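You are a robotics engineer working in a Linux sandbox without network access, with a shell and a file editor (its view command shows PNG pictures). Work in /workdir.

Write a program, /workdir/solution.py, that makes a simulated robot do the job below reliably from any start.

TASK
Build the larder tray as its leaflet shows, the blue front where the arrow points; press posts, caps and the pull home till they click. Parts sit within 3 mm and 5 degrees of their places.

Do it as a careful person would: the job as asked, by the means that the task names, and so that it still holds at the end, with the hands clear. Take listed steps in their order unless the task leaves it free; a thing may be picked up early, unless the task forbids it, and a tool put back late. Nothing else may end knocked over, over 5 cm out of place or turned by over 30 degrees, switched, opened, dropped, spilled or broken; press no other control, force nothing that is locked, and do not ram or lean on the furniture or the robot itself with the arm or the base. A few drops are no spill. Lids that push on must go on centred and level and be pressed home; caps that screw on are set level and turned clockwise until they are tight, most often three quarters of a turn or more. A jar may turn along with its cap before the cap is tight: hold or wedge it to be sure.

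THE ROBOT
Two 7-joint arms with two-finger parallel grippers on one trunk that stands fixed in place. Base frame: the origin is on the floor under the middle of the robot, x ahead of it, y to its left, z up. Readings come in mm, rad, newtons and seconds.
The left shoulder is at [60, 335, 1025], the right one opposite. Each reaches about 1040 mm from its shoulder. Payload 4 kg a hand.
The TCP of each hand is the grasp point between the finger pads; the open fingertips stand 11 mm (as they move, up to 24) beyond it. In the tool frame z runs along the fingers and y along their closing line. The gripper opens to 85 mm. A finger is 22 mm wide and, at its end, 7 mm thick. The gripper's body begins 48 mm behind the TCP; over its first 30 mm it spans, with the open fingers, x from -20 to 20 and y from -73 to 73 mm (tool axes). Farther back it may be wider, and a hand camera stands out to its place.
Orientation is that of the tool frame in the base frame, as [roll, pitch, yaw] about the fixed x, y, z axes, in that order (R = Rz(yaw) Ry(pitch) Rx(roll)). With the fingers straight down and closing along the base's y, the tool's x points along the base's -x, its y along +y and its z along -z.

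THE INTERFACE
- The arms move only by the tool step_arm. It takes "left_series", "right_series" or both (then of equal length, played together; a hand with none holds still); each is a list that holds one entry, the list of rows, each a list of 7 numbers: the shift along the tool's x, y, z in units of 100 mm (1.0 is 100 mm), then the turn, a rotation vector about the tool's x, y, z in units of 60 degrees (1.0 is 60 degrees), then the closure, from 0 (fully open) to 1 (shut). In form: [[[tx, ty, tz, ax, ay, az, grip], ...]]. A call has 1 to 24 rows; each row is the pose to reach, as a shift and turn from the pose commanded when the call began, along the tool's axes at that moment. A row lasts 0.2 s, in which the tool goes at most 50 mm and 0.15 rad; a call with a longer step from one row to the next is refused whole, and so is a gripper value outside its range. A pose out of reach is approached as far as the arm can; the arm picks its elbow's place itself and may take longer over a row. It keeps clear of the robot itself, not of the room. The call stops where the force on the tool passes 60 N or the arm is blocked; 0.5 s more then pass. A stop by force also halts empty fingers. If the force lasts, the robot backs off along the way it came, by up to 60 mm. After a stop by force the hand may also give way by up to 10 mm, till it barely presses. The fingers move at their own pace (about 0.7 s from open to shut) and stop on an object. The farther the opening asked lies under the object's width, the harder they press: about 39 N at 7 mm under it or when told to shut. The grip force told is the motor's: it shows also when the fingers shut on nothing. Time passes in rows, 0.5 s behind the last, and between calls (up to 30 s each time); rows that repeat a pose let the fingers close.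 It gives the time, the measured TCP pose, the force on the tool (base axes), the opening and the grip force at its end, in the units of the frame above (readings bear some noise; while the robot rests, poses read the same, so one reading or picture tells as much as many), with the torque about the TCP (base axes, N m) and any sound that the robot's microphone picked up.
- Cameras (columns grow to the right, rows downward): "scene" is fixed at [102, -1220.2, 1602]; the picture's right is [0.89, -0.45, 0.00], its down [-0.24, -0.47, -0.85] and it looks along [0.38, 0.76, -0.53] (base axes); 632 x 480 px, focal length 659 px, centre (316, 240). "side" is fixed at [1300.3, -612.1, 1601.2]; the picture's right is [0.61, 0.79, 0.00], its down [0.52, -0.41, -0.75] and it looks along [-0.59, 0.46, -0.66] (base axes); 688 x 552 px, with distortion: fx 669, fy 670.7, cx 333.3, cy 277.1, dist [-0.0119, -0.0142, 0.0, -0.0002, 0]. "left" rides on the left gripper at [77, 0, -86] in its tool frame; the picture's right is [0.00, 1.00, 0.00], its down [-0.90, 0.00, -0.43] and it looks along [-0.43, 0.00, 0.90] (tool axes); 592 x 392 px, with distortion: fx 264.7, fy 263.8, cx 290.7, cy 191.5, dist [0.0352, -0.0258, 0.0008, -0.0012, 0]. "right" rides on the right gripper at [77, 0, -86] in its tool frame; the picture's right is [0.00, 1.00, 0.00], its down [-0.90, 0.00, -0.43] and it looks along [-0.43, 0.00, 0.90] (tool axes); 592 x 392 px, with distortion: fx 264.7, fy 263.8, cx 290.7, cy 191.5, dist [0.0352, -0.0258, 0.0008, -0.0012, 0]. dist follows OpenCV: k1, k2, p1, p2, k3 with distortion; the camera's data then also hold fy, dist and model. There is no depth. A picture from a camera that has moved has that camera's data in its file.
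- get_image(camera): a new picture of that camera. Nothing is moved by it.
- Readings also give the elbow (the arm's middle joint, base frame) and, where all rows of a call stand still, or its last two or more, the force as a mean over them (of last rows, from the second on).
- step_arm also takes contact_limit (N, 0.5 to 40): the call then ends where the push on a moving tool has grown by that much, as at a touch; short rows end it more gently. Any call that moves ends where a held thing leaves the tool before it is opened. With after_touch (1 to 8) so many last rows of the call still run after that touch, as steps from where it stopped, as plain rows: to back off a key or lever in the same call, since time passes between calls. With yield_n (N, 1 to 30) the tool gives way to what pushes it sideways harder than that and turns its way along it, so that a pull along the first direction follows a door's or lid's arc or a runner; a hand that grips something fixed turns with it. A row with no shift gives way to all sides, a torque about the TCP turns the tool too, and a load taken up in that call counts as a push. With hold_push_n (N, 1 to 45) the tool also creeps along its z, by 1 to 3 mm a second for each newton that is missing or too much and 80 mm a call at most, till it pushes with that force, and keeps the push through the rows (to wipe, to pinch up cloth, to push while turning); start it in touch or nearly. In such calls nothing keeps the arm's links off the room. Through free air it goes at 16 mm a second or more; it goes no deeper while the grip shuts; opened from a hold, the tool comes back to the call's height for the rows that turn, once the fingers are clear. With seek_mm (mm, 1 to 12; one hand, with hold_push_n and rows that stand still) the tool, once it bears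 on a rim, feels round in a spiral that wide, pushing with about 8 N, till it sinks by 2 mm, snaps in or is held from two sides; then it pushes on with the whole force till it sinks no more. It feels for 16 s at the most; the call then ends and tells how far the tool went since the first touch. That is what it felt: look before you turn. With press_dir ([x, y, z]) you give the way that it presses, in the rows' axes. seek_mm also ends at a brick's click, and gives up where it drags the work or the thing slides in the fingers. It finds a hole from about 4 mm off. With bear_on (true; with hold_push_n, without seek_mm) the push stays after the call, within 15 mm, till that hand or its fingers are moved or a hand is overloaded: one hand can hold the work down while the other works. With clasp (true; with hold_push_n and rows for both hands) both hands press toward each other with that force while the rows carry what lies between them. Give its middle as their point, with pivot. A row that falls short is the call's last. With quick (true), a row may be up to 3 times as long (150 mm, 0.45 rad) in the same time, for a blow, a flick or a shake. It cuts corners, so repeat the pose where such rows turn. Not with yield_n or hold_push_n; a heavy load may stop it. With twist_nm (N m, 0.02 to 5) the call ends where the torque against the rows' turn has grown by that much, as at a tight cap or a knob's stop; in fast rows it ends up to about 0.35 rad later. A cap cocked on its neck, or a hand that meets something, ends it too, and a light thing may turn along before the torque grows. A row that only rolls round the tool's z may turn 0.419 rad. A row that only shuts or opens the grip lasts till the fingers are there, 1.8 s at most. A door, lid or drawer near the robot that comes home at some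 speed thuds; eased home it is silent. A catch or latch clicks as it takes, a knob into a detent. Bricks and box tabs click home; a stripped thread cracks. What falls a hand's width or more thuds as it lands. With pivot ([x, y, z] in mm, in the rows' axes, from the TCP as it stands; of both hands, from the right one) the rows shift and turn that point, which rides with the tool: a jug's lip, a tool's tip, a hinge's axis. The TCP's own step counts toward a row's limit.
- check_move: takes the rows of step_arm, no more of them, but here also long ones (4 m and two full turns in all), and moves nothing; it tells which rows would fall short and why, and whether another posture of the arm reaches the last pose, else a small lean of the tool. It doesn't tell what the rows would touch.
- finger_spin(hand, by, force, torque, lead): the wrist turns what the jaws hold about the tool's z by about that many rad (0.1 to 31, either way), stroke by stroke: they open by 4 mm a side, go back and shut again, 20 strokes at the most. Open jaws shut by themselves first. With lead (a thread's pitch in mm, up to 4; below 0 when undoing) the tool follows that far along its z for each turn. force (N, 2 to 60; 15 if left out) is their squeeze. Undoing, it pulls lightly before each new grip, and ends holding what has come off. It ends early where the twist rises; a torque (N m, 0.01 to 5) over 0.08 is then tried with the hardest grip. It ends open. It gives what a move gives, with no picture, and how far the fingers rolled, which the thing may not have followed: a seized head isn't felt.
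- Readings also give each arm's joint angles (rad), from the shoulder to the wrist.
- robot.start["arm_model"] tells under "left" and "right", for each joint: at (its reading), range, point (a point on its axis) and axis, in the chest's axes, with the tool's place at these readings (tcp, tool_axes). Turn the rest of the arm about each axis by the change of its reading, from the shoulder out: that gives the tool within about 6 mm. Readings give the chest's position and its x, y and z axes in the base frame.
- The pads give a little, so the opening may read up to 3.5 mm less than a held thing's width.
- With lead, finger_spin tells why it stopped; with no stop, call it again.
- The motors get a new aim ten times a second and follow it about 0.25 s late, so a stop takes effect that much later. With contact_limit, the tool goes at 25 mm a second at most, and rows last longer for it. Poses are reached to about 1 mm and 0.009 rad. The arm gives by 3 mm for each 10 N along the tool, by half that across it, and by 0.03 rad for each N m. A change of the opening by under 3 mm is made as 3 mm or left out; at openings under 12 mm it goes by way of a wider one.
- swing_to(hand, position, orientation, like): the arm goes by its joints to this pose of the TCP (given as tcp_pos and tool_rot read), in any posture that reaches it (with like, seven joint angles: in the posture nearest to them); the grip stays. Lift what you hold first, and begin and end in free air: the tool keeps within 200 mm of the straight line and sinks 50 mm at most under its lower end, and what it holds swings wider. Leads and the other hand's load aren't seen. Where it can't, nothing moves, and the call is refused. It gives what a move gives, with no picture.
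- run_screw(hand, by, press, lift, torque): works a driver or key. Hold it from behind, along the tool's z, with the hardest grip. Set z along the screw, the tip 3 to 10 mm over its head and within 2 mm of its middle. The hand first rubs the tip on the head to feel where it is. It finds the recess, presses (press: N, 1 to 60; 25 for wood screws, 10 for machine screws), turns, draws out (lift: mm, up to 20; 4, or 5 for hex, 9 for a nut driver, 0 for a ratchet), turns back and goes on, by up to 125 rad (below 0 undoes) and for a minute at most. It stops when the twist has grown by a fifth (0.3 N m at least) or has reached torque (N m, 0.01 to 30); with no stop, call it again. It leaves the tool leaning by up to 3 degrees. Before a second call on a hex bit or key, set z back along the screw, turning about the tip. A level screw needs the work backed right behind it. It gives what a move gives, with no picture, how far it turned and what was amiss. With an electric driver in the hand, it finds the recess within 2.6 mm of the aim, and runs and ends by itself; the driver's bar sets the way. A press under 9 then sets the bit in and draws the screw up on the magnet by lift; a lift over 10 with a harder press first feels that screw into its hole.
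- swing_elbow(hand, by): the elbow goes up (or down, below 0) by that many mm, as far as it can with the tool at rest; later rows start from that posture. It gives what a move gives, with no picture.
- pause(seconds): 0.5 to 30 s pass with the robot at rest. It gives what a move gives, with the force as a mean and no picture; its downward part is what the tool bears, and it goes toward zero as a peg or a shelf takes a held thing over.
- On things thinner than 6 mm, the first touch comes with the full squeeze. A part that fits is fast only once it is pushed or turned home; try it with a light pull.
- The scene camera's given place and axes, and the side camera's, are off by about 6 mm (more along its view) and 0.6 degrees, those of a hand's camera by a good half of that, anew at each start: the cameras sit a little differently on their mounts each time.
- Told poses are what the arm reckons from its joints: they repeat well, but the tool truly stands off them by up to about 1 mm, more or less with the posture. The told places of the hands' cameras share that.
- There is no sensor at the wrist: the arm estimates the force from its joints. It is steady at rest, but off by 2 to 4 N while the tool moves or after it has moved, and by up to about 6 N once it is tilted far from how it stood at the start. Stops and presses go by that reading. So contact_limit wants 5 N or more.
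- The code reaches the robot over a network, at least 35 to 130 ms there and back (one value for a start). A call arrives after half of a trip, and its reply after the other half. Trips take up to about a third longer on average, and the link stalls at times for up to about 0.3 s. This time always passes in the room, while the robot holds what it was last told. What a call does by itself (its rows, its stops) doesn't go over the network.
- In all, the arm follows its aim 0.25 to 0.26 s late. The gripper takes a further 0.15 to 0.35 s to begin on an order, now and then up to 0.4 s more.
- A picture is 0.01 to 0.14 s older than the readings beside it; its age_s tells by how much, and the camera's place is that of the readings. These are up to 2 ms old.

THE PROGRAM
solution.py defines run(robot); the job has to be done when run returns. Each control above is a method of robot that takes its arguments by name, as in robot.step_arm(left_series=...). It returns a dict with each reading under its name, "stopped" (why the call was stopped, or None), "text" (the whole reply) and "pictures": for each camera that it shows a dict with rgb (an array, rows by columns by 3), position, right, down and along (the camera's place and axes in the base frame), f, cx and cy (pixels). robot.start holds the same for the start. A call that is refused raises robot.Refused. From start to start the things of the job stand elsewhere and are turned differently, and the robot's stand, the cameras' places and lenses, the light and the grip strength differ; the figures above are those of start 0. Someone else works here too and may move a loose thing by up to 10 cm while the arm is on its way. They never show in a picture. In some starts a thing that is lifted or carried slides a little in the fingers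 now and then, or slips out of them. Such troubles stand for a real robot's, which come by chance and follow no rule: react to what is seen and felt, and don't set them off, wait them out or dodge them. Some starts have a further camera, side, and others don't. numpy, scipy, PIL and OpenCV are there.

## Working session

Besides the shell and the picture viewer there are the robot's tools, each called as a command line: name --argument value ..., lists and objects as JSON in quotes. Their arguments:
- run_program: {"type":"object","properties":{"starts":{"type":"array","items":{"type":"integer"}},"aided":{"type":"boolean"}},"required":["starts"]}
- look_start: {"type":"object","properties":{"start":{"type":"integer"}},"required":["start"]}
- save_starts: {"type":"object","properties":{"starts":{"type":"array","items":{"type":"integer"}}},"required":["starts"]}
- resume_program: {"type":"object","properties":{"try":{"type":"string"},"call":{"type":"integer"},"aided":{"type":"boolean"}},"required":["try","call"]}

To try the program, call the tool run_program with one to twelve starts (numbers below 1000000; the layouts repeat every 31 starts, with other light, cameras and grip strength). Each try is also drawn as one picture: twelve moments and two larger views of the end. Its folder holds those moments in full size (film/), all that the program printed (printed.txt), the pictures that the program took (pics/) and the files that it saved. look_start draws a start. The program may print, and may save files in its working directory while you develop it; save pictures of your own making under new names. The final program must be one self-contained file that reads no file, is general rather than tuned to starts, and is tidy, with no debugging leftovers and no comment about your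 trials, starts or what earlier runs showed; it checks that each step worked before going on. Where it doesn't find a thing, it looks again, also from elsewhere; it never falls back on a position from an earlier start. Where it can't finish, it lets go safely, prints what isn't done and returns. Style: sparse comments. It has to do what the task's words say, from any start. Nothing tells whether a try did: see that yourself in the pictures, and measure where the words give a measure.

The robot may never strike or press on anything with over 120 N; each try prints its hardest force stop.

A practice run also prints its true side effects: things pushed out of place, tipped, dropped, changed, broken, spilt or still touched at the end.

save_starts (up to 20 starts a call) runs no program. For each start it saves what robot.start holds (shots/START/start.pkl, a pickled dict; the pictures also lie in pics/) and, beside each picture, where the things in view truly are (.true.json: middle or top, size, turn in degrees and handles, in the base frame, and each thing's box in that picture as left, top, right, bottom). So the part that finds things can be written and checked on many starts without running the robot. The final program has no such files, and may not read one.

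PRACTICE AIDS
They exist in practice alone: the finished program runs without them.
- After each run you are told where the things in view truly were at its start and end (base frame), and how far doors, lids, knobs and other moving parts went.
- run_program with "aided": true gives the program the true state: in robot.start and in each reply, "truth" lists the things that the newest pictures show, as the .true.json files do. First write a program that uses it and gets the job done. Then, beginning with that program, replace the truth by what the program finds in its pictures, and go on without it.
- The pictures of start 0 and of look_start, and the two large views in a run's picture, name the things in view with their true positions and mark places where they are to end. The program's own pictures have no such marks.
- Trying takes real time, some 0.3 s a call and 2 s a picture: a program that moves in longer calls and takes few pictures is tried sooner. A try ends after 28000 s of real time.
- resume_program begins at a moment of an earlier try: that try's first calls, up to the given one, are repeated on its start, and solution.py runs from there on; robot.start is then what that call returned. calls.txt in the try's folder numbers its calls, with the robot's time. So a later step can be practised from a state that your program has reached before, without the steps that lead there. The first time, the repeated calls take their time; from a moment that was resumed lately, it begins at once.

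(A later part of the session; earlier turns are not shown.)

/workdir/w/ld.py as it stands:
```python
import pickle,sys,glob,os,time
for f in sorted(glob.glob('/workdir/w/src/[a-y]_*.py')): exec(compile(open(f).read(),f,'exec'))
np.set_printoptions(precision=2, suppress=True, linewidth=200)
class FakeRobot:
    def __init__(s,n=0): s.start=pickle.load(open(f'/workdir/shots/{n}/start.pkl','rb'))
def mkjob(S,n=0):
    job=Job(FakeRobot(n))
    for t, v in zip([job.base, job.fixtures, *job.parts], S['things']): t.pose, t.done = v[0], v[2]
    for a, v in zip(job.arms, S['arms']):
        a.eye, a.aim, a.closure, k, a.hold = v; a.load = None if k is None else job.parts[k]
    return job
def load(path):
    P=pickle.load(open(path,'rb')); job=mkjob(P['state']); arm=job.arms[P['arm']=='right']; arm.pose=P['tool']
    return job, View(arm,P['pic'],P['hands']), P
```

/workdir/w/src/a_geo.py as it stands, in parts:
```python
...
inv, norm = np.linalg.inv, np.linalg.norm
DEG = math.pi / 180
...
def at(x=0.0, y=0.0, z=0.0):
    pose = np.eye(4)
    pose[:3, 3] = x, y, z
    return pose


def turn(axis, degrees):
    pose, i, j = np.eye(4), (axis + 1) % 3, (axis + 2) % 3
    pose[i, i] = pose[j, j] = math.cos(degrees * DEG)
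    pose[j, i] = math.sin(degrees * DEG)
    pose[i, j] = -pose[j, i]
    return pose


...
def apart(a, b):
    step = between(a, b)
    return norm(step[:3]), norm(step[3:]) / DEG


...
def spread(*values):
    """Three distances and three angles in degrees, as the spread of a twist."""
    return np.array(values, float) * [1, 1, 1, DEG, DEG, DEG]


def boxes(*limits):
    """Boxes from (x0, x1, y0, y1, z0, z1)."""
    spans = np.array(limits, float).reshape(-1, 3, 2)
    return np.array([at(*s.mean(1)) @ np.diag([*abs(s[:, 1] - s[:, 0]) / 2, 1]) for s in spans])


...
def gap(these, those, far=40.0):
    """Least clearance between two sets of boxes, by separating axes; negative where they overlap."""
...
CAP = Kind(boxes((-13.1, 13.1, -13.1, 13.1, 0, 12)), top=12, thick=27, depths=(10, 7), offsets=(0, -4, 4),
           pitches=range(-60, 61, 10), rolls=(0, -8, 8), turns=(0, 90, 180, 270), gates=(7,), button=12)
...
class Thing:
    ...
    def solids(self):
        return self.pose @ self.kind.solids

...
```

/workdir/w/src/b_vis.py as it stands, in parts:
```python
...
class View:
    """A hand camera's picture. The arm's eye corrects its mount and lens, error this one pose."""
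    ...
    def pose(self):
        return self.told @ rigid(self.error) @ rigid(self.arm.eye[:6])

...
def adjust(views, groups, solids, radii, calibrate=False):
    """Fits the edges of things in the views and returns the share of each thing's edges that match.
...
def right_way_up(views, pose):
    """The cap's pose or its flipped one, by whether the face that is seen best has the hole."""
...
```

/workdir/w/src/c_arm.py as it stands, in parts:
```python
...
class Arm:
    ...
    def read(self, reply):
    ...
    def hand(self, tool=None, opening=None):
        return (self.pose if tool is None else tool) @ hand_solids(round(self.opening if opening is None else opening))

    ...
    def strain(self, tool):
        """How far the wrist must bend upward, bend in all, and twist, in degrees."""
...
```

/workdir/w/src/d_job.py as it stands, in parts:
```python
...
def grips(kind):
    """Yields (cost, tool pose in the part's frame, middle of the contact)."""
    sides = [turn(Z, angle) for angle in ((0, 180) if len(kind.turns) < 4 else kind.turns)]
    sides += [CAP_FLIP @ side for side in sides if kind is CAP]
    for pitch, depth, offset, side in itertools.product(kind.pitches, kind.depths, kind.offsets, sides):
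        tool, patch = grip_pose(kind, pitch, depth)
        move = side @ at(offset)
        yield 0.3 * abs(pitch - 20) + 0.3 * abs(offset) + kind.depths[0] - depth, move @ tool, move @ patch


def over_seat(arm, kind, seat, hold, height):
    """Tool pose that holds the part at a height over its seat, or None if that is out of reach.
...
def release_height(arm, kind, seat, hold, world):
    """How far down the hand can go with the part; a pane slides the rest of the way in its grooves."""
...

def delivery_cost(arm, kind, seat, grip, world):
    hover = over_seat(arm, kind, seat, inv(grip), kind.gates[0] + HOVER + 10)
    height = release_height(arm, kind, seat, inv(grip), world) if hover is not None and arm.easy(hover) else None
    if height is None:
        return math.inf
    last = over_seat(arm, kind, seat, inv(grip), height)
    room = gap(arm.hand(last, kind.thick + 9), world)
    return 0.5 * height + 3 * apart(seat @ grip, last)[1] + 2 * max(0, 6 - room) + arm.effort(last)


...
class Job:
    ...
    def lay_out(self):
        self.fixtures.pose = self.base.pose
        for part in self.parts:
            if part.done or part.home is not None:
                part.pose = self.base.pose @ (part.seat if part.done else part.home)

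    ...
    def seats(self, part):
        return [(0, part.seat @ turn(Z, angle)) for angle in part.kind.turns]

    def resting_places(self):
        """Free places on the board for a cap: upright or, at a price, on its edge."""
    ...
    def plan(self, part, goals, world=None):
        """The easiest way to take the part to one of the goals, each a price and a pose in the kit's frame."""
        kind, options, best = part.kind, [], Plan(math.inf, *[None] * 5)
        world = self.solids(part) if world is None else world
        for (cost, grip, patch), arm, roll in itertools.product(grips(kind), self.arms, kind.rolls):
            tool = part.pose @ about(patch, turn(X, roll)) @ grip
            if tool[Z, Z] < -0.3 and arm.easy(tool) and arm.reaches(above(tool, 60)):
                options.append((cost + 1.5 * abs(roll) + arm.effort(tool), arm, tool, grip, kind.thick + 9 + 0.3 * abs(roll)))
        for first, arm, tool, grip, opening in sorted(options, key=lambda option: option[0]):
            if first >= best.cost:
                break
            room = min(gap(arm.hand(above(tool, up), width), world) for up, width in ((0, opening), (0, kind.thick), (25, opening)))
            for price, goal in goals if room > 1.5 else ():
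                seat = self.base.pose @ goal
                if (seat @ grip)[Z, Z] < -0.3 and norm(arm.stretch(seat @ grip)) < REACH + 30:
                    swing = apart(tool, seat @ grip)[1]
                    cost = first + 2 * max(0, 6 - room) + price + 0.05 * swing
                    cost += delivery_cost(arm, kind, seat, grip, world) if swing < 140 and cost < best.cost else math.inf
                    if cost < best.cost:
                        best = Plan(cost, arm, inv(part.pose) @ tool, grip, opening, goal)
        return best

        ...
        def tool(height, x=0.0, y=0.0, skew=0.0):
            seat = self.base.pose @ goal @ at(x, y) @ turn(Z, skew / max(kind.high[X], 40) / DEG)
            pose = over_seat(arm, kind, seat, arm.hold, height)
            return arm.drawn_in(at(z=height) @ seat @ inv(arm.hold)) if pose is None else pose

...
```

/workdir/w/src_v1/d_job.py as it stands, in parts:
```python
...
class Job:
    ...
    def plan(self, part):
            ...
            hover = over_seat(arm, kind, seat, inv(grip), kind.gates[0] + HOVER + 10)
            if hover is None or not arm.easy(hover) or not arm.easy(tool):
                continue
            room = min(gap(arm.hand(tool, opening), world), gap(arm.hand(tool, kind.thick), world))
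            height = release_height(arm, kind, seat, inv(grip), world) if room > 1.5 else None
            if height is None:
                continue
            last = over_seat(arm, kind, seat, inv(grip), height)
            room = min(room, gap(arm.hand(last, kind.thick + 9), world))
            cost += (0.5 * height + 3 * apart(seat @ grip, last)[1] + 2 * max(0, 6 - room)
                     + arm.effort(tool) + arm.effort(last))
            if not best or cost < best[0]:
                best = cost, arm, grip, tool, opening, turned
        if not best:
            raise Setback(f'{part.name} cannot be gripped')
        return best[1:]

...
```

```bash
cd /workdir/w; cat > t4.py <<'E'
exec(open('ld.py').read())
np.set_printoptions(precision=1)
def show(job,p,goals,W=None):
    t=time.time(); P=job.plan(p,goals,W)
    if not P.arm: print(f'{p.name:16s} none {time.time()-t:.1f}s'); return P
    arm,grip=P.arm,P.grip; tool=p.pose@P.approach; W=job.solids(p); S=job.base.pose@P.goal
    h=release_height(arm,p.kind,S,inv(grip),W); e=over_seat(arm,p.kind,S,inv(grip),h)
    print(f'{p.name:16s} {arm.name:5s} cost {P.cost:.0f} pitch {math.acos(-grip[2,2])/DEG:.0f} dir {tool[:3,2]*10}->{e[:3,2]*10} tcp {grip[:3,3]} roll {apart(P.approach,grip)[1]:.0f}/{apart(S@grip,e)[1]:.1f} h {h} strain {np.array(arm.strain(tool)).round()} {np.array(arm.strain(e)).round()} room {gap(arm.hand(tool,P.opening),W):.1f} {gap(arm.hand(e,p.kind.thick+9),W):.1f} goal {P.goal[:3,3]} {P.goal[:3,2]} {time.time()-t:.1f}s')
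    return P
if __name__=='__main__' and sys.argv[0]=='t4.py':
  for yc in map(int,sys.argv[1:]):
    job=Job(FakeRobot()); job.base.pose=at(715,yc,768); job.lay_out(); print('yc',yc)
    for p in job.parts:
        if p.pose is None: p.pose=job.base.pose@at(-155,-130,-16)@turn(Z,20)
        show(job,p,job.seats(p))
        p.pose=job.base.pose@p.seat; p.done=True
E
python3 t4.py -130 70 | cut -c1-210
```

```text
yc -130
post 1           right cost 12 pitch 25 dir [-0.  -4.2 -9.1]->[ 4.2 -0.  -9.1] tcp [ 0.   2.4 85.4] roll 0/0.0 h 0 strain [-52.  63.  86.] [-58.  61.  20.] room 25.6 40.0 goal [ 90. 150.   0.] [0. 0. 1.] 0.0s
post 2           right cost 10 pitch 20 dir [-0.  -3.4 -9.4]->[ 3.4 -0.  -9.4] tcp [ 0.   1.9 85.3] roll 0/0.0 h 0 strain [-52.  59.  80.] [-48.  48.   4.] room 26.5 40.0 goal [  90. -150.    0.] [0. 0. 1.] 0.0
post 3           right cost 9 pitch 20 dir [-0.  -3.4 -9.4]->[ 3.4 -0.  -9.4] tcp [ 0.   1.9 85.3] roll 0/0.0 h 0 strain [-50.  57.  75.] [-41.  43.  31.] room 17.5 40.0 goal [-90. 150.   0.] [0. 0. 1.] 0.0s
post 4           right cost 0 pitch 20 dir [ 3.4 -0.  -9.4]->[ 3.4 -0.  -9.4] tcp [-1.9  0.  85.3] roll 0/0.0 h 0 strain [-30.  31.  21.] [-24.  24.   5.] room 39.6 40.0 goal [ -90. -150.    0.] [0. 0. 1.] 0.0s
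long divider     left  cost 8 pitch 30 dir [ 5.  -0.  -8.7]->[-0.  -5.  -8.7] tcp [-5.4  0.  50.7] roll 0/0.0 h 0 strain [-10.  13.  14.] [-56.  71.  43.] room 10.4 19.0 goal [ 0.  0. -5.] [0. 0. 1.] 0.3s
cross divider 1  right cost 9 pitch 20 dir [ 3.4 -0.  -9.4]->[ 3.4 -0.  -9.4] tcp [-33.7   0.   50.7] roll 0/0.0 h 0 strain [-31.  31.   5.] [-28.  29.  14.] room 10.0 12.0 goal [  0. -50.  -5.] [0. 0. 1.] 0.3s
cross divider 2  right cost 29 pitch 15 dir [ 2.6 -0.3 -9.7]->[ 2.6 -0.  -9.7] tcp [18.1  0.  64.5] roll 2/0.0 h 0 strain [-52.  52.   9.] [-52.  53.  19.] room 3.6 7.4 goal [ 0. 50. -5.] [0. 0. 1.] 0.7s
side pane 1      right cost 53 pitch 40 dir [ 6.4 -0.  -7.7]->[ 0.6  6.4 -7.6] tcp [-6.5  0.  57.8] roll 0/4.8 h 54 strain [-41.  56.  31.] [-49.  85.  55.] room 10.5 40.0 goal [90.  0.  0.] [0. 0. 1.] 7.2s
side pane 2      left  cost 5 pitch 20 dir [ 3.4 -0.  -9.4]->[-0.  -3.4 -9.4] tcp [-3.7  0.  58.7] roll 0/0.0 h 0 strain [-27.  27.   4.] [-55.  60.  47.] room 36.0 25.4 goal [-90.   0.   0.] [0. 0. 1.] 0.2s
back panel       right cost 0 pitch 20 dir [ 3.4 -0.  -9.4]->[ 3.4 -0.  -9.4] tcp [-3.7  0.  94.7] roll 0/0.0 h 0 strain [-44.  45.  13.] [-36.  36.   4.] room 16.7 23.0 goal [   0. -150.    0.] [0. 0. 1.] 0.2s
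front panel      right cost 0 pitch 20 dir [ 3.4 -0.  -9.4]->[ 3.4 -0.  -9.4] tcp [-3.7  0.  94.7] roll 0/0.0 h 0 strain [-47.  48.  16.] [-52.  54.  26.] room 40.0 23.0 goal [  0. 150.   0.] [0. 0. 1.] 0.2s
rail 1           right cost 28 pitch 30 dir [ 5.  -0.  -8.7]->[ 0.8  5.  -8.6] tcp [-7.1  0.  19.7] roll 0/5.5 h 0 strain [-37.  44.  33.] [-59.  83.  61.] room 5.2 14.8 goal [90.  0. 80.] [0. 0. 1.] 0.8s
rail 2           left  cost 20 pitch 20 dir [ 3.4 -1.3 -9.3]->[-0.  -3.4 -9.4] tcp [-5.4  0.  22.8] roll 8/0.0 h 0 strain [-26.  26.  22.] [-60.  65.  46.] room 5.7 18.2 goal [-90.   0.  80.] [0. 0. 1.] 0.4s
cap 1            left  cost 12 pitch 30 dir [ 1.7 -4.7 -8.7]->[ 5.  -0.  -8.7] tcp [ 0.   4.8 31.3] roll 0/0.0 h 0 strain [-27.  30.  19.] [-46.  49.  19.] room 5.7 6.5 goal [ 90. 150.  96.] [0. 0. 1.] 0.2s
cap 2            right cost 7 pitch 20 dir [ 3.2  1.2 -9.4]->[ 3.4 -0.  -9.4] tcp [-3.8  0.  31.3] roll 0/0.0 h 0 strain [-7.  9. 14.] [-53.  53.   3.] room 5.8 5.8 goal [  90. -150.   96.] [0. 0. 1.] 0.2s
cap 3            right cost 7 pitch 20 dir [ 3.2  1.2 -9.4]->[ 3.4 -0.  -9.4] tcp [-3.8  0.  31.3] roll 0/0.0 h 0 strain [-7.  9. 14.] [-46.  48.  31.] room 5.8 5.8 goal [-90. 150.  96.] [0. 0. 1.] 0.2s
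cap 4            right cost 7 pitch 20 dir [ 3.2  1.2 -9.4]->[ 3.4 -0.  -9.4] tcp [-3.8  0.  31.3] roll 0/0.0 h 0 strain [-7.  9. 14.] [-31.  31.   5.] room 5.8 5.8 goal [ -90. -150.   96.] [0. 0. 1.] 0.2s
pull             right cost 12 pitch 20 dir [ 0.   3.4 -9.4]->[ 0.   3.4 -9.4] tcp [8.2 0.  9.1] roll 0/0.0 h 0 strain [-68.  80.  83.] [-69.  80.  52.] room 5.5 5.5 goal [  0. 159.  94.] [0. 0. 1.] 0.2s
yc 70
post 1           left  cost 5 pitch 20 dir [-0.  -3.4 -9.4]->[ 3.4 -0.  -9.4] tcp [ 0.   1.9 85.3] roll 0/0.0 h 0 strain [-62.  68.  43.] [-50.  50.   8.] room 26.5 40.0 goal [ 90. 150.   0.] [0. 0. 1.] 0.0s
post 2           left  cost 9 pitch 35 dir [-0.  -5.7 -8.2]->[ 5.7 -0.  -8.2] tcp [ 0.   3.4 85. ] roll 0/0.0 h 0 strain [-42.  56.  37.] [-44.  50.  22.] room 24.0 40.0 goal [  90. -150.    0.] [0. 0. 1.] 0.0s
post 3           right cost 8 pitch 25 dir [ 0.   4.2 -9.1]->[ 0.   4.2 -9.1] tcp [-0.  -2.4 85.4] roll 0/0.0 h 0 strain [-52.  63.  85.] [-59.  68.  38.] room 12.3 40.0 goal [-90. 150.   0.] [0. 0. 1.] 0.0s
post 4           right cost 0 pitch 20 dir [ 3.4 -0.  -9.4]->[ 3.4 -0.  -9.4] tcp [-1.9  0.  85.3] roll 0/0.0 h 0 strain [-23.  23.   1.] [-33.  34.  24.] room 39.6 40.0 goal [ -90. -150.    0.] [0. 0. 1.] 0.0s
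long divider     left  cost 7 pitch 20 dir [ 3.4 -0.  -9.4]->[-0.  -3.4 -9.4] tcp [-3.7  0.  50.7] roll 0/0.0 h 0 strain [-26.  26.   5.] [-59.  67.  64.] room 12.5 19.0 goal [ 0.  0. -5.] [0. 0. 1.] 0.2s
cross divider 1  right cost 9 pitch 20 dir [ 3.4 -0.  -9.4]->[ 3.4 -0.  -9.4] tcp [-33.7   0.   50.7] roll 0/0.0 h 0 strain [-33.  34.  12.] [-43.  45.  28.] room 10.0 12.0 goal [  0. -50.  -5.] [0. 0. 1.] 0.3s
cross divider 2  right cost 30 pitch 20 dir [ 3.4 -0.2 -9.4]->[ 3.4 -0.  -9.4] tcp [-27.3   0.   64.7] roll 2/0.0 h 0 strain [-35.  35.   7.] [-58.  61.  32.] room 2.7 5.6 goal [ 0. 50. -5.] [0. 0. 1.] 0.8s
side pane 1      left  cost 58 pitch 45 dir [ 7.1 -0.  -7.1]->[ 0.6 -7.1 -7. ] tcp [-6.6  0.  57.1] roll 0/4.8 h 54 strain [20. 23. 13.] [-44.  82.  49.] room 8.7 40.0 goal [90.  0.  0.] [0. 0. 1.] 9.3s
side pane 2      left  cost 7 pitch 20 dir [ 3.4 -0.  -9.4]->[-0.  -3.4 -9.4] tcp [-3.7  0.  58.7] roll 0/0.0 h 0 strain [-30.  31.  14.] [-47.  53.  65.] room 36.0 25.4 goal [-90.   0.   0.] [0. 0. 1.] 0.2s
back panel       right cost 0 pitch 20 dir [ 3.4 -0.  -9.4]->[ 3.4 -0.  -9.4] tcp [-3.7  0.  94.7] roll 0/0.0 h 0 strain [-40.  40.   3.] [-44.  45.  20.] room 16.7 23.0 goal [   0. -150.    0.] [0. 0. 1.] 0.2s
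front panel      right cost 10 pitch 45 dir [ 7.1 -0.  -7.1]->[ 7.1 -0.  -7.1] tcp [-6.6  0.  93.1] roll 0/0.0 h 0 strain [10. 10.  2.] [-34.  52.  29.] room 40.0 22.6 goal [  0. 150.   0.] [0. 0. 1.] 0.2s
rail 1           left  cost 33 pitch 35 dir [ 5.7 -0.  -8.2]->[ 0.9 -5.7 -8.1] tcp [-7.7  0.  19.4] roll 0/6.0 h 0 strain [7. 7. 1.] [-54.  80.  55.] room 5.2 14.7 goal [90.  0. 80.] [0. 0. 1.] 0.6s
rail 2           left  cost 23 pitch 20 dir [ 3.4 -1.3 -9.3]->[-0.  -3.4 -9.4] tcp [-5.4  0.  22.8] roll 8/0.0 h 0 strain [-22.  23.   4.] [-52.  58.  64.] room 5.7 18.2 goal [-90.   0.  80.] [0. 0. 1.] 0.3s
cap 1            left  cost 9 pitch 20 dir [ 3.2  1.2 -9.4]->[ 3.4 -0.  -9.4] tcp [-3.8  0.  31.3] roll 0/0.0 h 0 strain [-40.  46.  59.] [-55.  55.   8.] room 5.8 5.8 goal [ 90. 150.  96.] [0. 0. 1.] 0.2s
cap 2            right cost 6 pitch 20 dir [ 3.2  1.2 -9.4]->[ 3.4 -0.  -9.4] tcp [-3.8  0.  31.3] roll 0/0.0 h 0 strain [-14.  15.   9.] [-63.  65.  16.] room 5.8 5.8 goal [  90. -150.   96.] [0. 0. 1.] 0.3s
cap 3            left  cost 9 pitch 20 dir [ 3.2  1.2 -9.4]->[ 3.4 -0.  -9.4] tcp [-3.8  0.  31.3] roll 0/0.0 h 0 strain [-40.  46.  59.] [-32.  32.  11.] room 5.8 5.8 goal [-90. 150.  96.] [0. 0. 1.] 0.3s
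cap 4            right cost 6 pitch 20 dir [ 3.2  1.2 -9.4]->[ 3.4 -0.  -9.4] tcp [-3.8  0.  31.3] roll 0/0.0 h 0 strain [-14.  15.   9.] [-38.  40.  24.] room 5.8 5.8 goal [ -90. -150.   96.] [0. 0. 1.] 0.3s
pull             right cost 23 pitch 55 dir [ 0.   8.2 -5.7]->[ 0.   8.2 -5.7] tcp [ 4.5  0.  13. ] roll 0/0.0 h 0 strain [-33.  80.  57.] [-31.  64.  27.] room 5.7 5.7 goal [  0. 159.  94.] [0. 0. 1.] 0.3s
```

```bash
cd /workdir/w; python3 - <<'E'
s=open('src/d_job.py').read()
s=s.replace("+ kind.depths[0] - depth, move @ tool","+ 26 * (1 - depth / kind.depths[0]), move @ tool")
s=s.replace("def delivery_cost(arm, kind, seat, grip, world):","def delivery_cost(arm, kind, seat, grip, world, room):")
s=s.replace("    room = gap(arm.hand(last, kind.thick + 9), world)\n    return 0.5","    room = min(room, gap(arm.hand(last, kind.thick + 9), world))\n    return 0.5")
s=s.replace("cost = first + 2 * max(0, 6 - room) + price + 0.05 * swing","cost = first + price + 0.05 * swing")
s=s.replace("delivery_cost(arm, kind, seat, grip, world) if","delivery_cost(arm, kind, seat, grip, world, room) if")
open('src/d_job.py','w').write(s)
E
cat > t13.py <<'E'
exec(open('t4.py').read())
OUT=pickle.load(open('capposes.pkl','rb'))
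for st in map(int,sys.argv[1:]):
    D=pickle.load(open(f'../runs/020_start{st}/caps.pkl','rb')); job=mkjob(D['state']); B=job.base.pose; caps=job.parts[13:17]; print('start',st)
    for k,(spot,vs) in enumerate(D['caps']):
        views=[View(job.arms[a=='right'],l,hh) for a,l,hh in vs]
        cap=Thing('cap',CAP,OUT[st,k]); adjust(views, [([cap], cap.pose, spread(2, 2, 2, 4, 4, 4))], job.solids, (2.5, 2, 1.5))
        drop = min(np.arange(-6, 6.1, 0.25), key=lambda z: abs(gap(at(z=-z) @ cap.solids, job.solids())))
        caps[k].pose=right_way_up(views, at(z=-drop) @ cap.pose)
    W=np.concatenate([job.fixtures.solids,B@boxes((-110, 110, -170, 170, 0, 110))])
    for c in caps:
        if not job.plan(c,job.resting_places(),W).arm:
            print('early',end=' '); P=show(job,c,job.resting_places())
            if P.arm: c.pose=B@P.goal
    for p in job.parts[:13]: p.pose=B@p.seat; p.done=True
    for part in caps:
        for _ in range(4):
            costs = {cap: job.plan(cap, job.seats(part)).cost for cap in caps if not cap.done}
            cap = min(costs, key=costs.get)
            if costs[cap] < math.inf:
                part.pose, cap.pose = cap.pose, part.pose; break
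            c=max(costs, key=lambda cap: cap.pose[Z, Z]); print('relay',end=' '); P=show(job,c,job.resting_places())
            if not P.arm: break
            c.pose=B@P.goal
        print(np.array(list(costs.values())).round(),end=' '); show(job,part,job.seats(part)); part.pose=B@part.seat; part.done=True
E
python3 t13.py 5 20 9 30 4 | cut -c1-250 | sed 's/  */ /g'
```

```text
start 5
[inf inf 8. 10.] cap 1 left cost 8 pitch 20 dir [ 3.1 0.4 -9.5]->[ 3.4 -0. -9.4] tcp [ 5. -0. 28.3] roll 0/0.0 h 0 strain [-49. 53. 40.] [-64. 65. 16.] room 2.8 5.0 goal [ 90. 150. 96.] [0. 0. 1.] 0.3s
[inf inf 10.] cap 2 right cost 10 pitch 20 dir [ 2.8 -2.2 -9.3]->[ 3.4 -0. -9.4] tcp [ 0. 5. 28.3] roll 0/0.0 h 0 strain [-15. 22. 39.] [-53. 53. 7.] room 2.2 5.0 goal [ 90. -150. 96.] [0. 0. 1.] 0.2s
[inf 31.] cap 3 left cost 31 pitch 20 dir [ 9.4 0.1 -3.4]->[ 0. 3.4 -9.4] tcp [ 9. 0. 28.3] roll 0/0.0 h 0 strain [-1. 66. 53.] [-73. 92. 72.] room 3.7 5.0 goal [-90. 150. 96.] [0. 0. 1.] 0.2s
relay cap 4 right cost 95 pitch 160 dir [-3.4 0. -9.4]->[ 0. 9.4 -3.4] tcp [ -0. -9. -16.3] roll 0/0.0 h 0 strain [-67. 68. 21.] [-40. 96. 97.] room 2.6 2.2 goal [-150. -306. -2.9] [0. 1. 0.] 1.1s
[37.] cap 4 right cost 37 pitch 60 dir [-0. -5. -8.7]->[ 0. 8.7 -5. ] tcp [ -0. -15.2 23.5] roll 0/0.0 h 0 strain [-39. 53. 87.] [-34. 83. 78.] room 2.7 4.4 goal [ -90. -150. 96.] [0. 0. 1.] 0.4s
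start 20
[inf 10. 9. 13.] cap 1 left cost 9 pitch 20 dir [ 3.4 -1.2 -9.3]->[ 3.4 0. -9.4] tcp [ 5. -0. 28.3] roll 0/0.0 h 0 strain [-36. 37. 30.] [-64. 65. 16.] room 2.4 5.0 goal [ 90. 150. 96.] [0. 0. 1.] 0.2s
[10. inf 11.] cap 2 right cost 10 pitch 20 dir [ 2.5 2.3 -9.4]->[ 3.4 0. -9.4] tcp [-0. -5. 28.3] roll 0/0.0 h 0 strain [-13. 19. 44.] [-54. 54. 7.] room 2.9 5.0 goal [ 90. -150. 96.] [0. 0. 1.] 0.2s
[29. 11.] cap 3 right cost 11 pitch 20 dir [-0.2 1.2 -9.9]->[ 3.4 0. -9.4] tcp [ 0. 1. 28.3] roll 0/0.0 h 0 strain [-58. 58. 69.] [-51. 54. 33.] room 6.2 5.0 goal [-90. 150. 96.] [0. 0. 1.] 0.2s
[32.] cap 4 left cost 32 pitch 30 dir [ 8.6 -0.1 -5.1]->[ 0. -5. -8.7] tcp [ -0. -10.1 28.3] roll 0/0.0 h 0 strain [ 3. 55. 122.] [-54. 65. 36.] room 2.3 5.0 goal [ -90. -150. 96.] [0. 0. 1.] 0.2s
start 9
[11. 25. 43. inf] cap 1 left cost 11 pitch 20 dir [ 1.1 -3.1 -9.4]->[ 3.4 0. -9.4] tcp [ 0. 5. 28.3] roll 0/0.0 h 0 strain [-28. 31. 28.] [-54. 54. 8.] room 2.9 5.0 goal [ 90. 150. 96.] [0. 0. 1.] 0.3s
[14. 25. inf] cap 2 right cost 14 pitch 20 dir [ 0.1 8. -6.1]->[ 3.4 0. -9.4] tcp [-5. 0. 28.3] roll 0/0.0 h 0 strain [-45. 83. 92.] [-63. 64. 16.] room 6.3 5.0 goal [ 90. -150. 96.] [0. 0. 1.] 0.2s
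[29. inf] cap 3 right cost 29 pitch 30 dir [ 5.1 4.1 -7.6]->[ 5. 0. -8.7] tcp [ 4.8 -0. 31.3] roll 8/0.0 h 0 strain [-6. 36. 15.] [-53. 63. 36.] room 4.0 6.5 goal [-90. 150. 96.] [0. 0. 1.] 0.3s
[15.] cap 4 right cost 15 pitch 20 dir [ 0.1 2.4 -9.7]->[ 3.4 0. -9.4] tcp [-0. -9. 28.3] roll 0/0.0 h 0 strain [-64. 68. 84.] [-37. 39. 24.] room 5.0 5.0 goal [ -90. -150. 96.] [0. 0. 1.] 0.2s
start 30
early cap 4 right cost 13 pitch 30 dir [ 3.7 3.1 -8.8]->[ 5. -0. -8.7] tcp [-6.1 0. 28.3] roll 0/0.0 h 0 strain [-41. 44. 20.] [-6. 20. 36.] room 3.0 2.7 goal [-150. 0. -16.] [0. 0. 1.] 0.2s
[ 5. 11. 20. 8.] cap 1 left cost 5 pitch 20 dir [ 7.9 -0.1 -6.1]->[ 3.4 -0. -9.4] tcp [ 5. -0. 28.3] roll 0/0.0 h 0 strain [-8. 49. 53.] [-59. 60. 14.] room 5.4 5.0 goal [ 90. 150. 96.] [0. 0. 1.] 0.2s
[8. 9. 8.] cap 2 right cost 8 pitch 20 dir [ 3.4 -0. -9.4]->[ 3.4 -0. -9.4] tcp [-5. 0. 28.3] roll 0/0.0 h 0 strain [-21. 25. 33.] [-56. 56. 10.] room 2.8 5.0 goal [ 90. -150. 96.] [0. 0. 1.] 0.2s
[9. 8.] cap 3 right cost 8 pitch 20 dir [ 3.1 1.1 -9.4]->[ 3.4 -0. -9.4] tcp [ 0. 5. 28.3] roll 0/0.0 h 0 strain [-10. 10. 1.] [-56. 60. 35.] room 3.2 5.0 goal [-90. 150. 96.] [0. 0. 1.] 0.3s
[9.] cap 4 right cost 9 pitch 20 dir [ 3.7 0.7 -9.3]->[ 3.4 -0. -9.4] tcp [-5. 0. 28.3] roll 0/0.0 h 0 strain [-6. 10. 24.] [-33. 33. 15.] room 2.5 5.0 goal [ -90. -150. 96.] [0. 0. 1.] 0.2s
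start 4
[19. 7. 7. 25.] cap 1 left cost 7 pitch 20 dir [ 3.3 -0.7 -9.4]->[ 3.4 0. -9.4] tcp [-9. 0. 28.3] roll 0/0.0 h 0 strain [-16. 18. 13.] [-53. 53. 8.] room 4.9 5.0 goal [ 90. 150. 96.] [0. 0. 1.] 0.3s
[28. 24. 14.] cap 2 right cost 14 pitch 20 dir [ 0. 8.1 -5.9]->[ 3.4 0. -9.4] tcp [ 5. -0. 28.3] roll 0/0.0 h 0 strain [-45. 84. 96.] [-63. 64. 16.] room 6.5 5.0 goal [ 90. -150. 96.] [0. 0. 1.] 0.2s
[19. 7.] cap 3 left cost 7 pitch 20 dir [ 8.3 -0. -5.6]->[ 3.4 0. -9.4] tcp [-5. 0. 28.3] roll 0/0.0 h 0 strain [ 3. 50. 56.] [-31. 32. 12.] room 5.6 5.0 goal [-90. 150. 96.] [0. 0. 1.] 0.2s
[16.] cap 4 left cost 16 pitch 20 dir [ 3.9 -2.5 -8.9]->[ 0. -3.4 -9.4] tcp [ 9. -0. 28.3] roll 0/0.0 h 0 strain [-21. 24. 91.] [-58. 64. 50.] room 4.0 5.0 goal [ -90. -150. 96.] [0. 0. 1.] 0.2s
```

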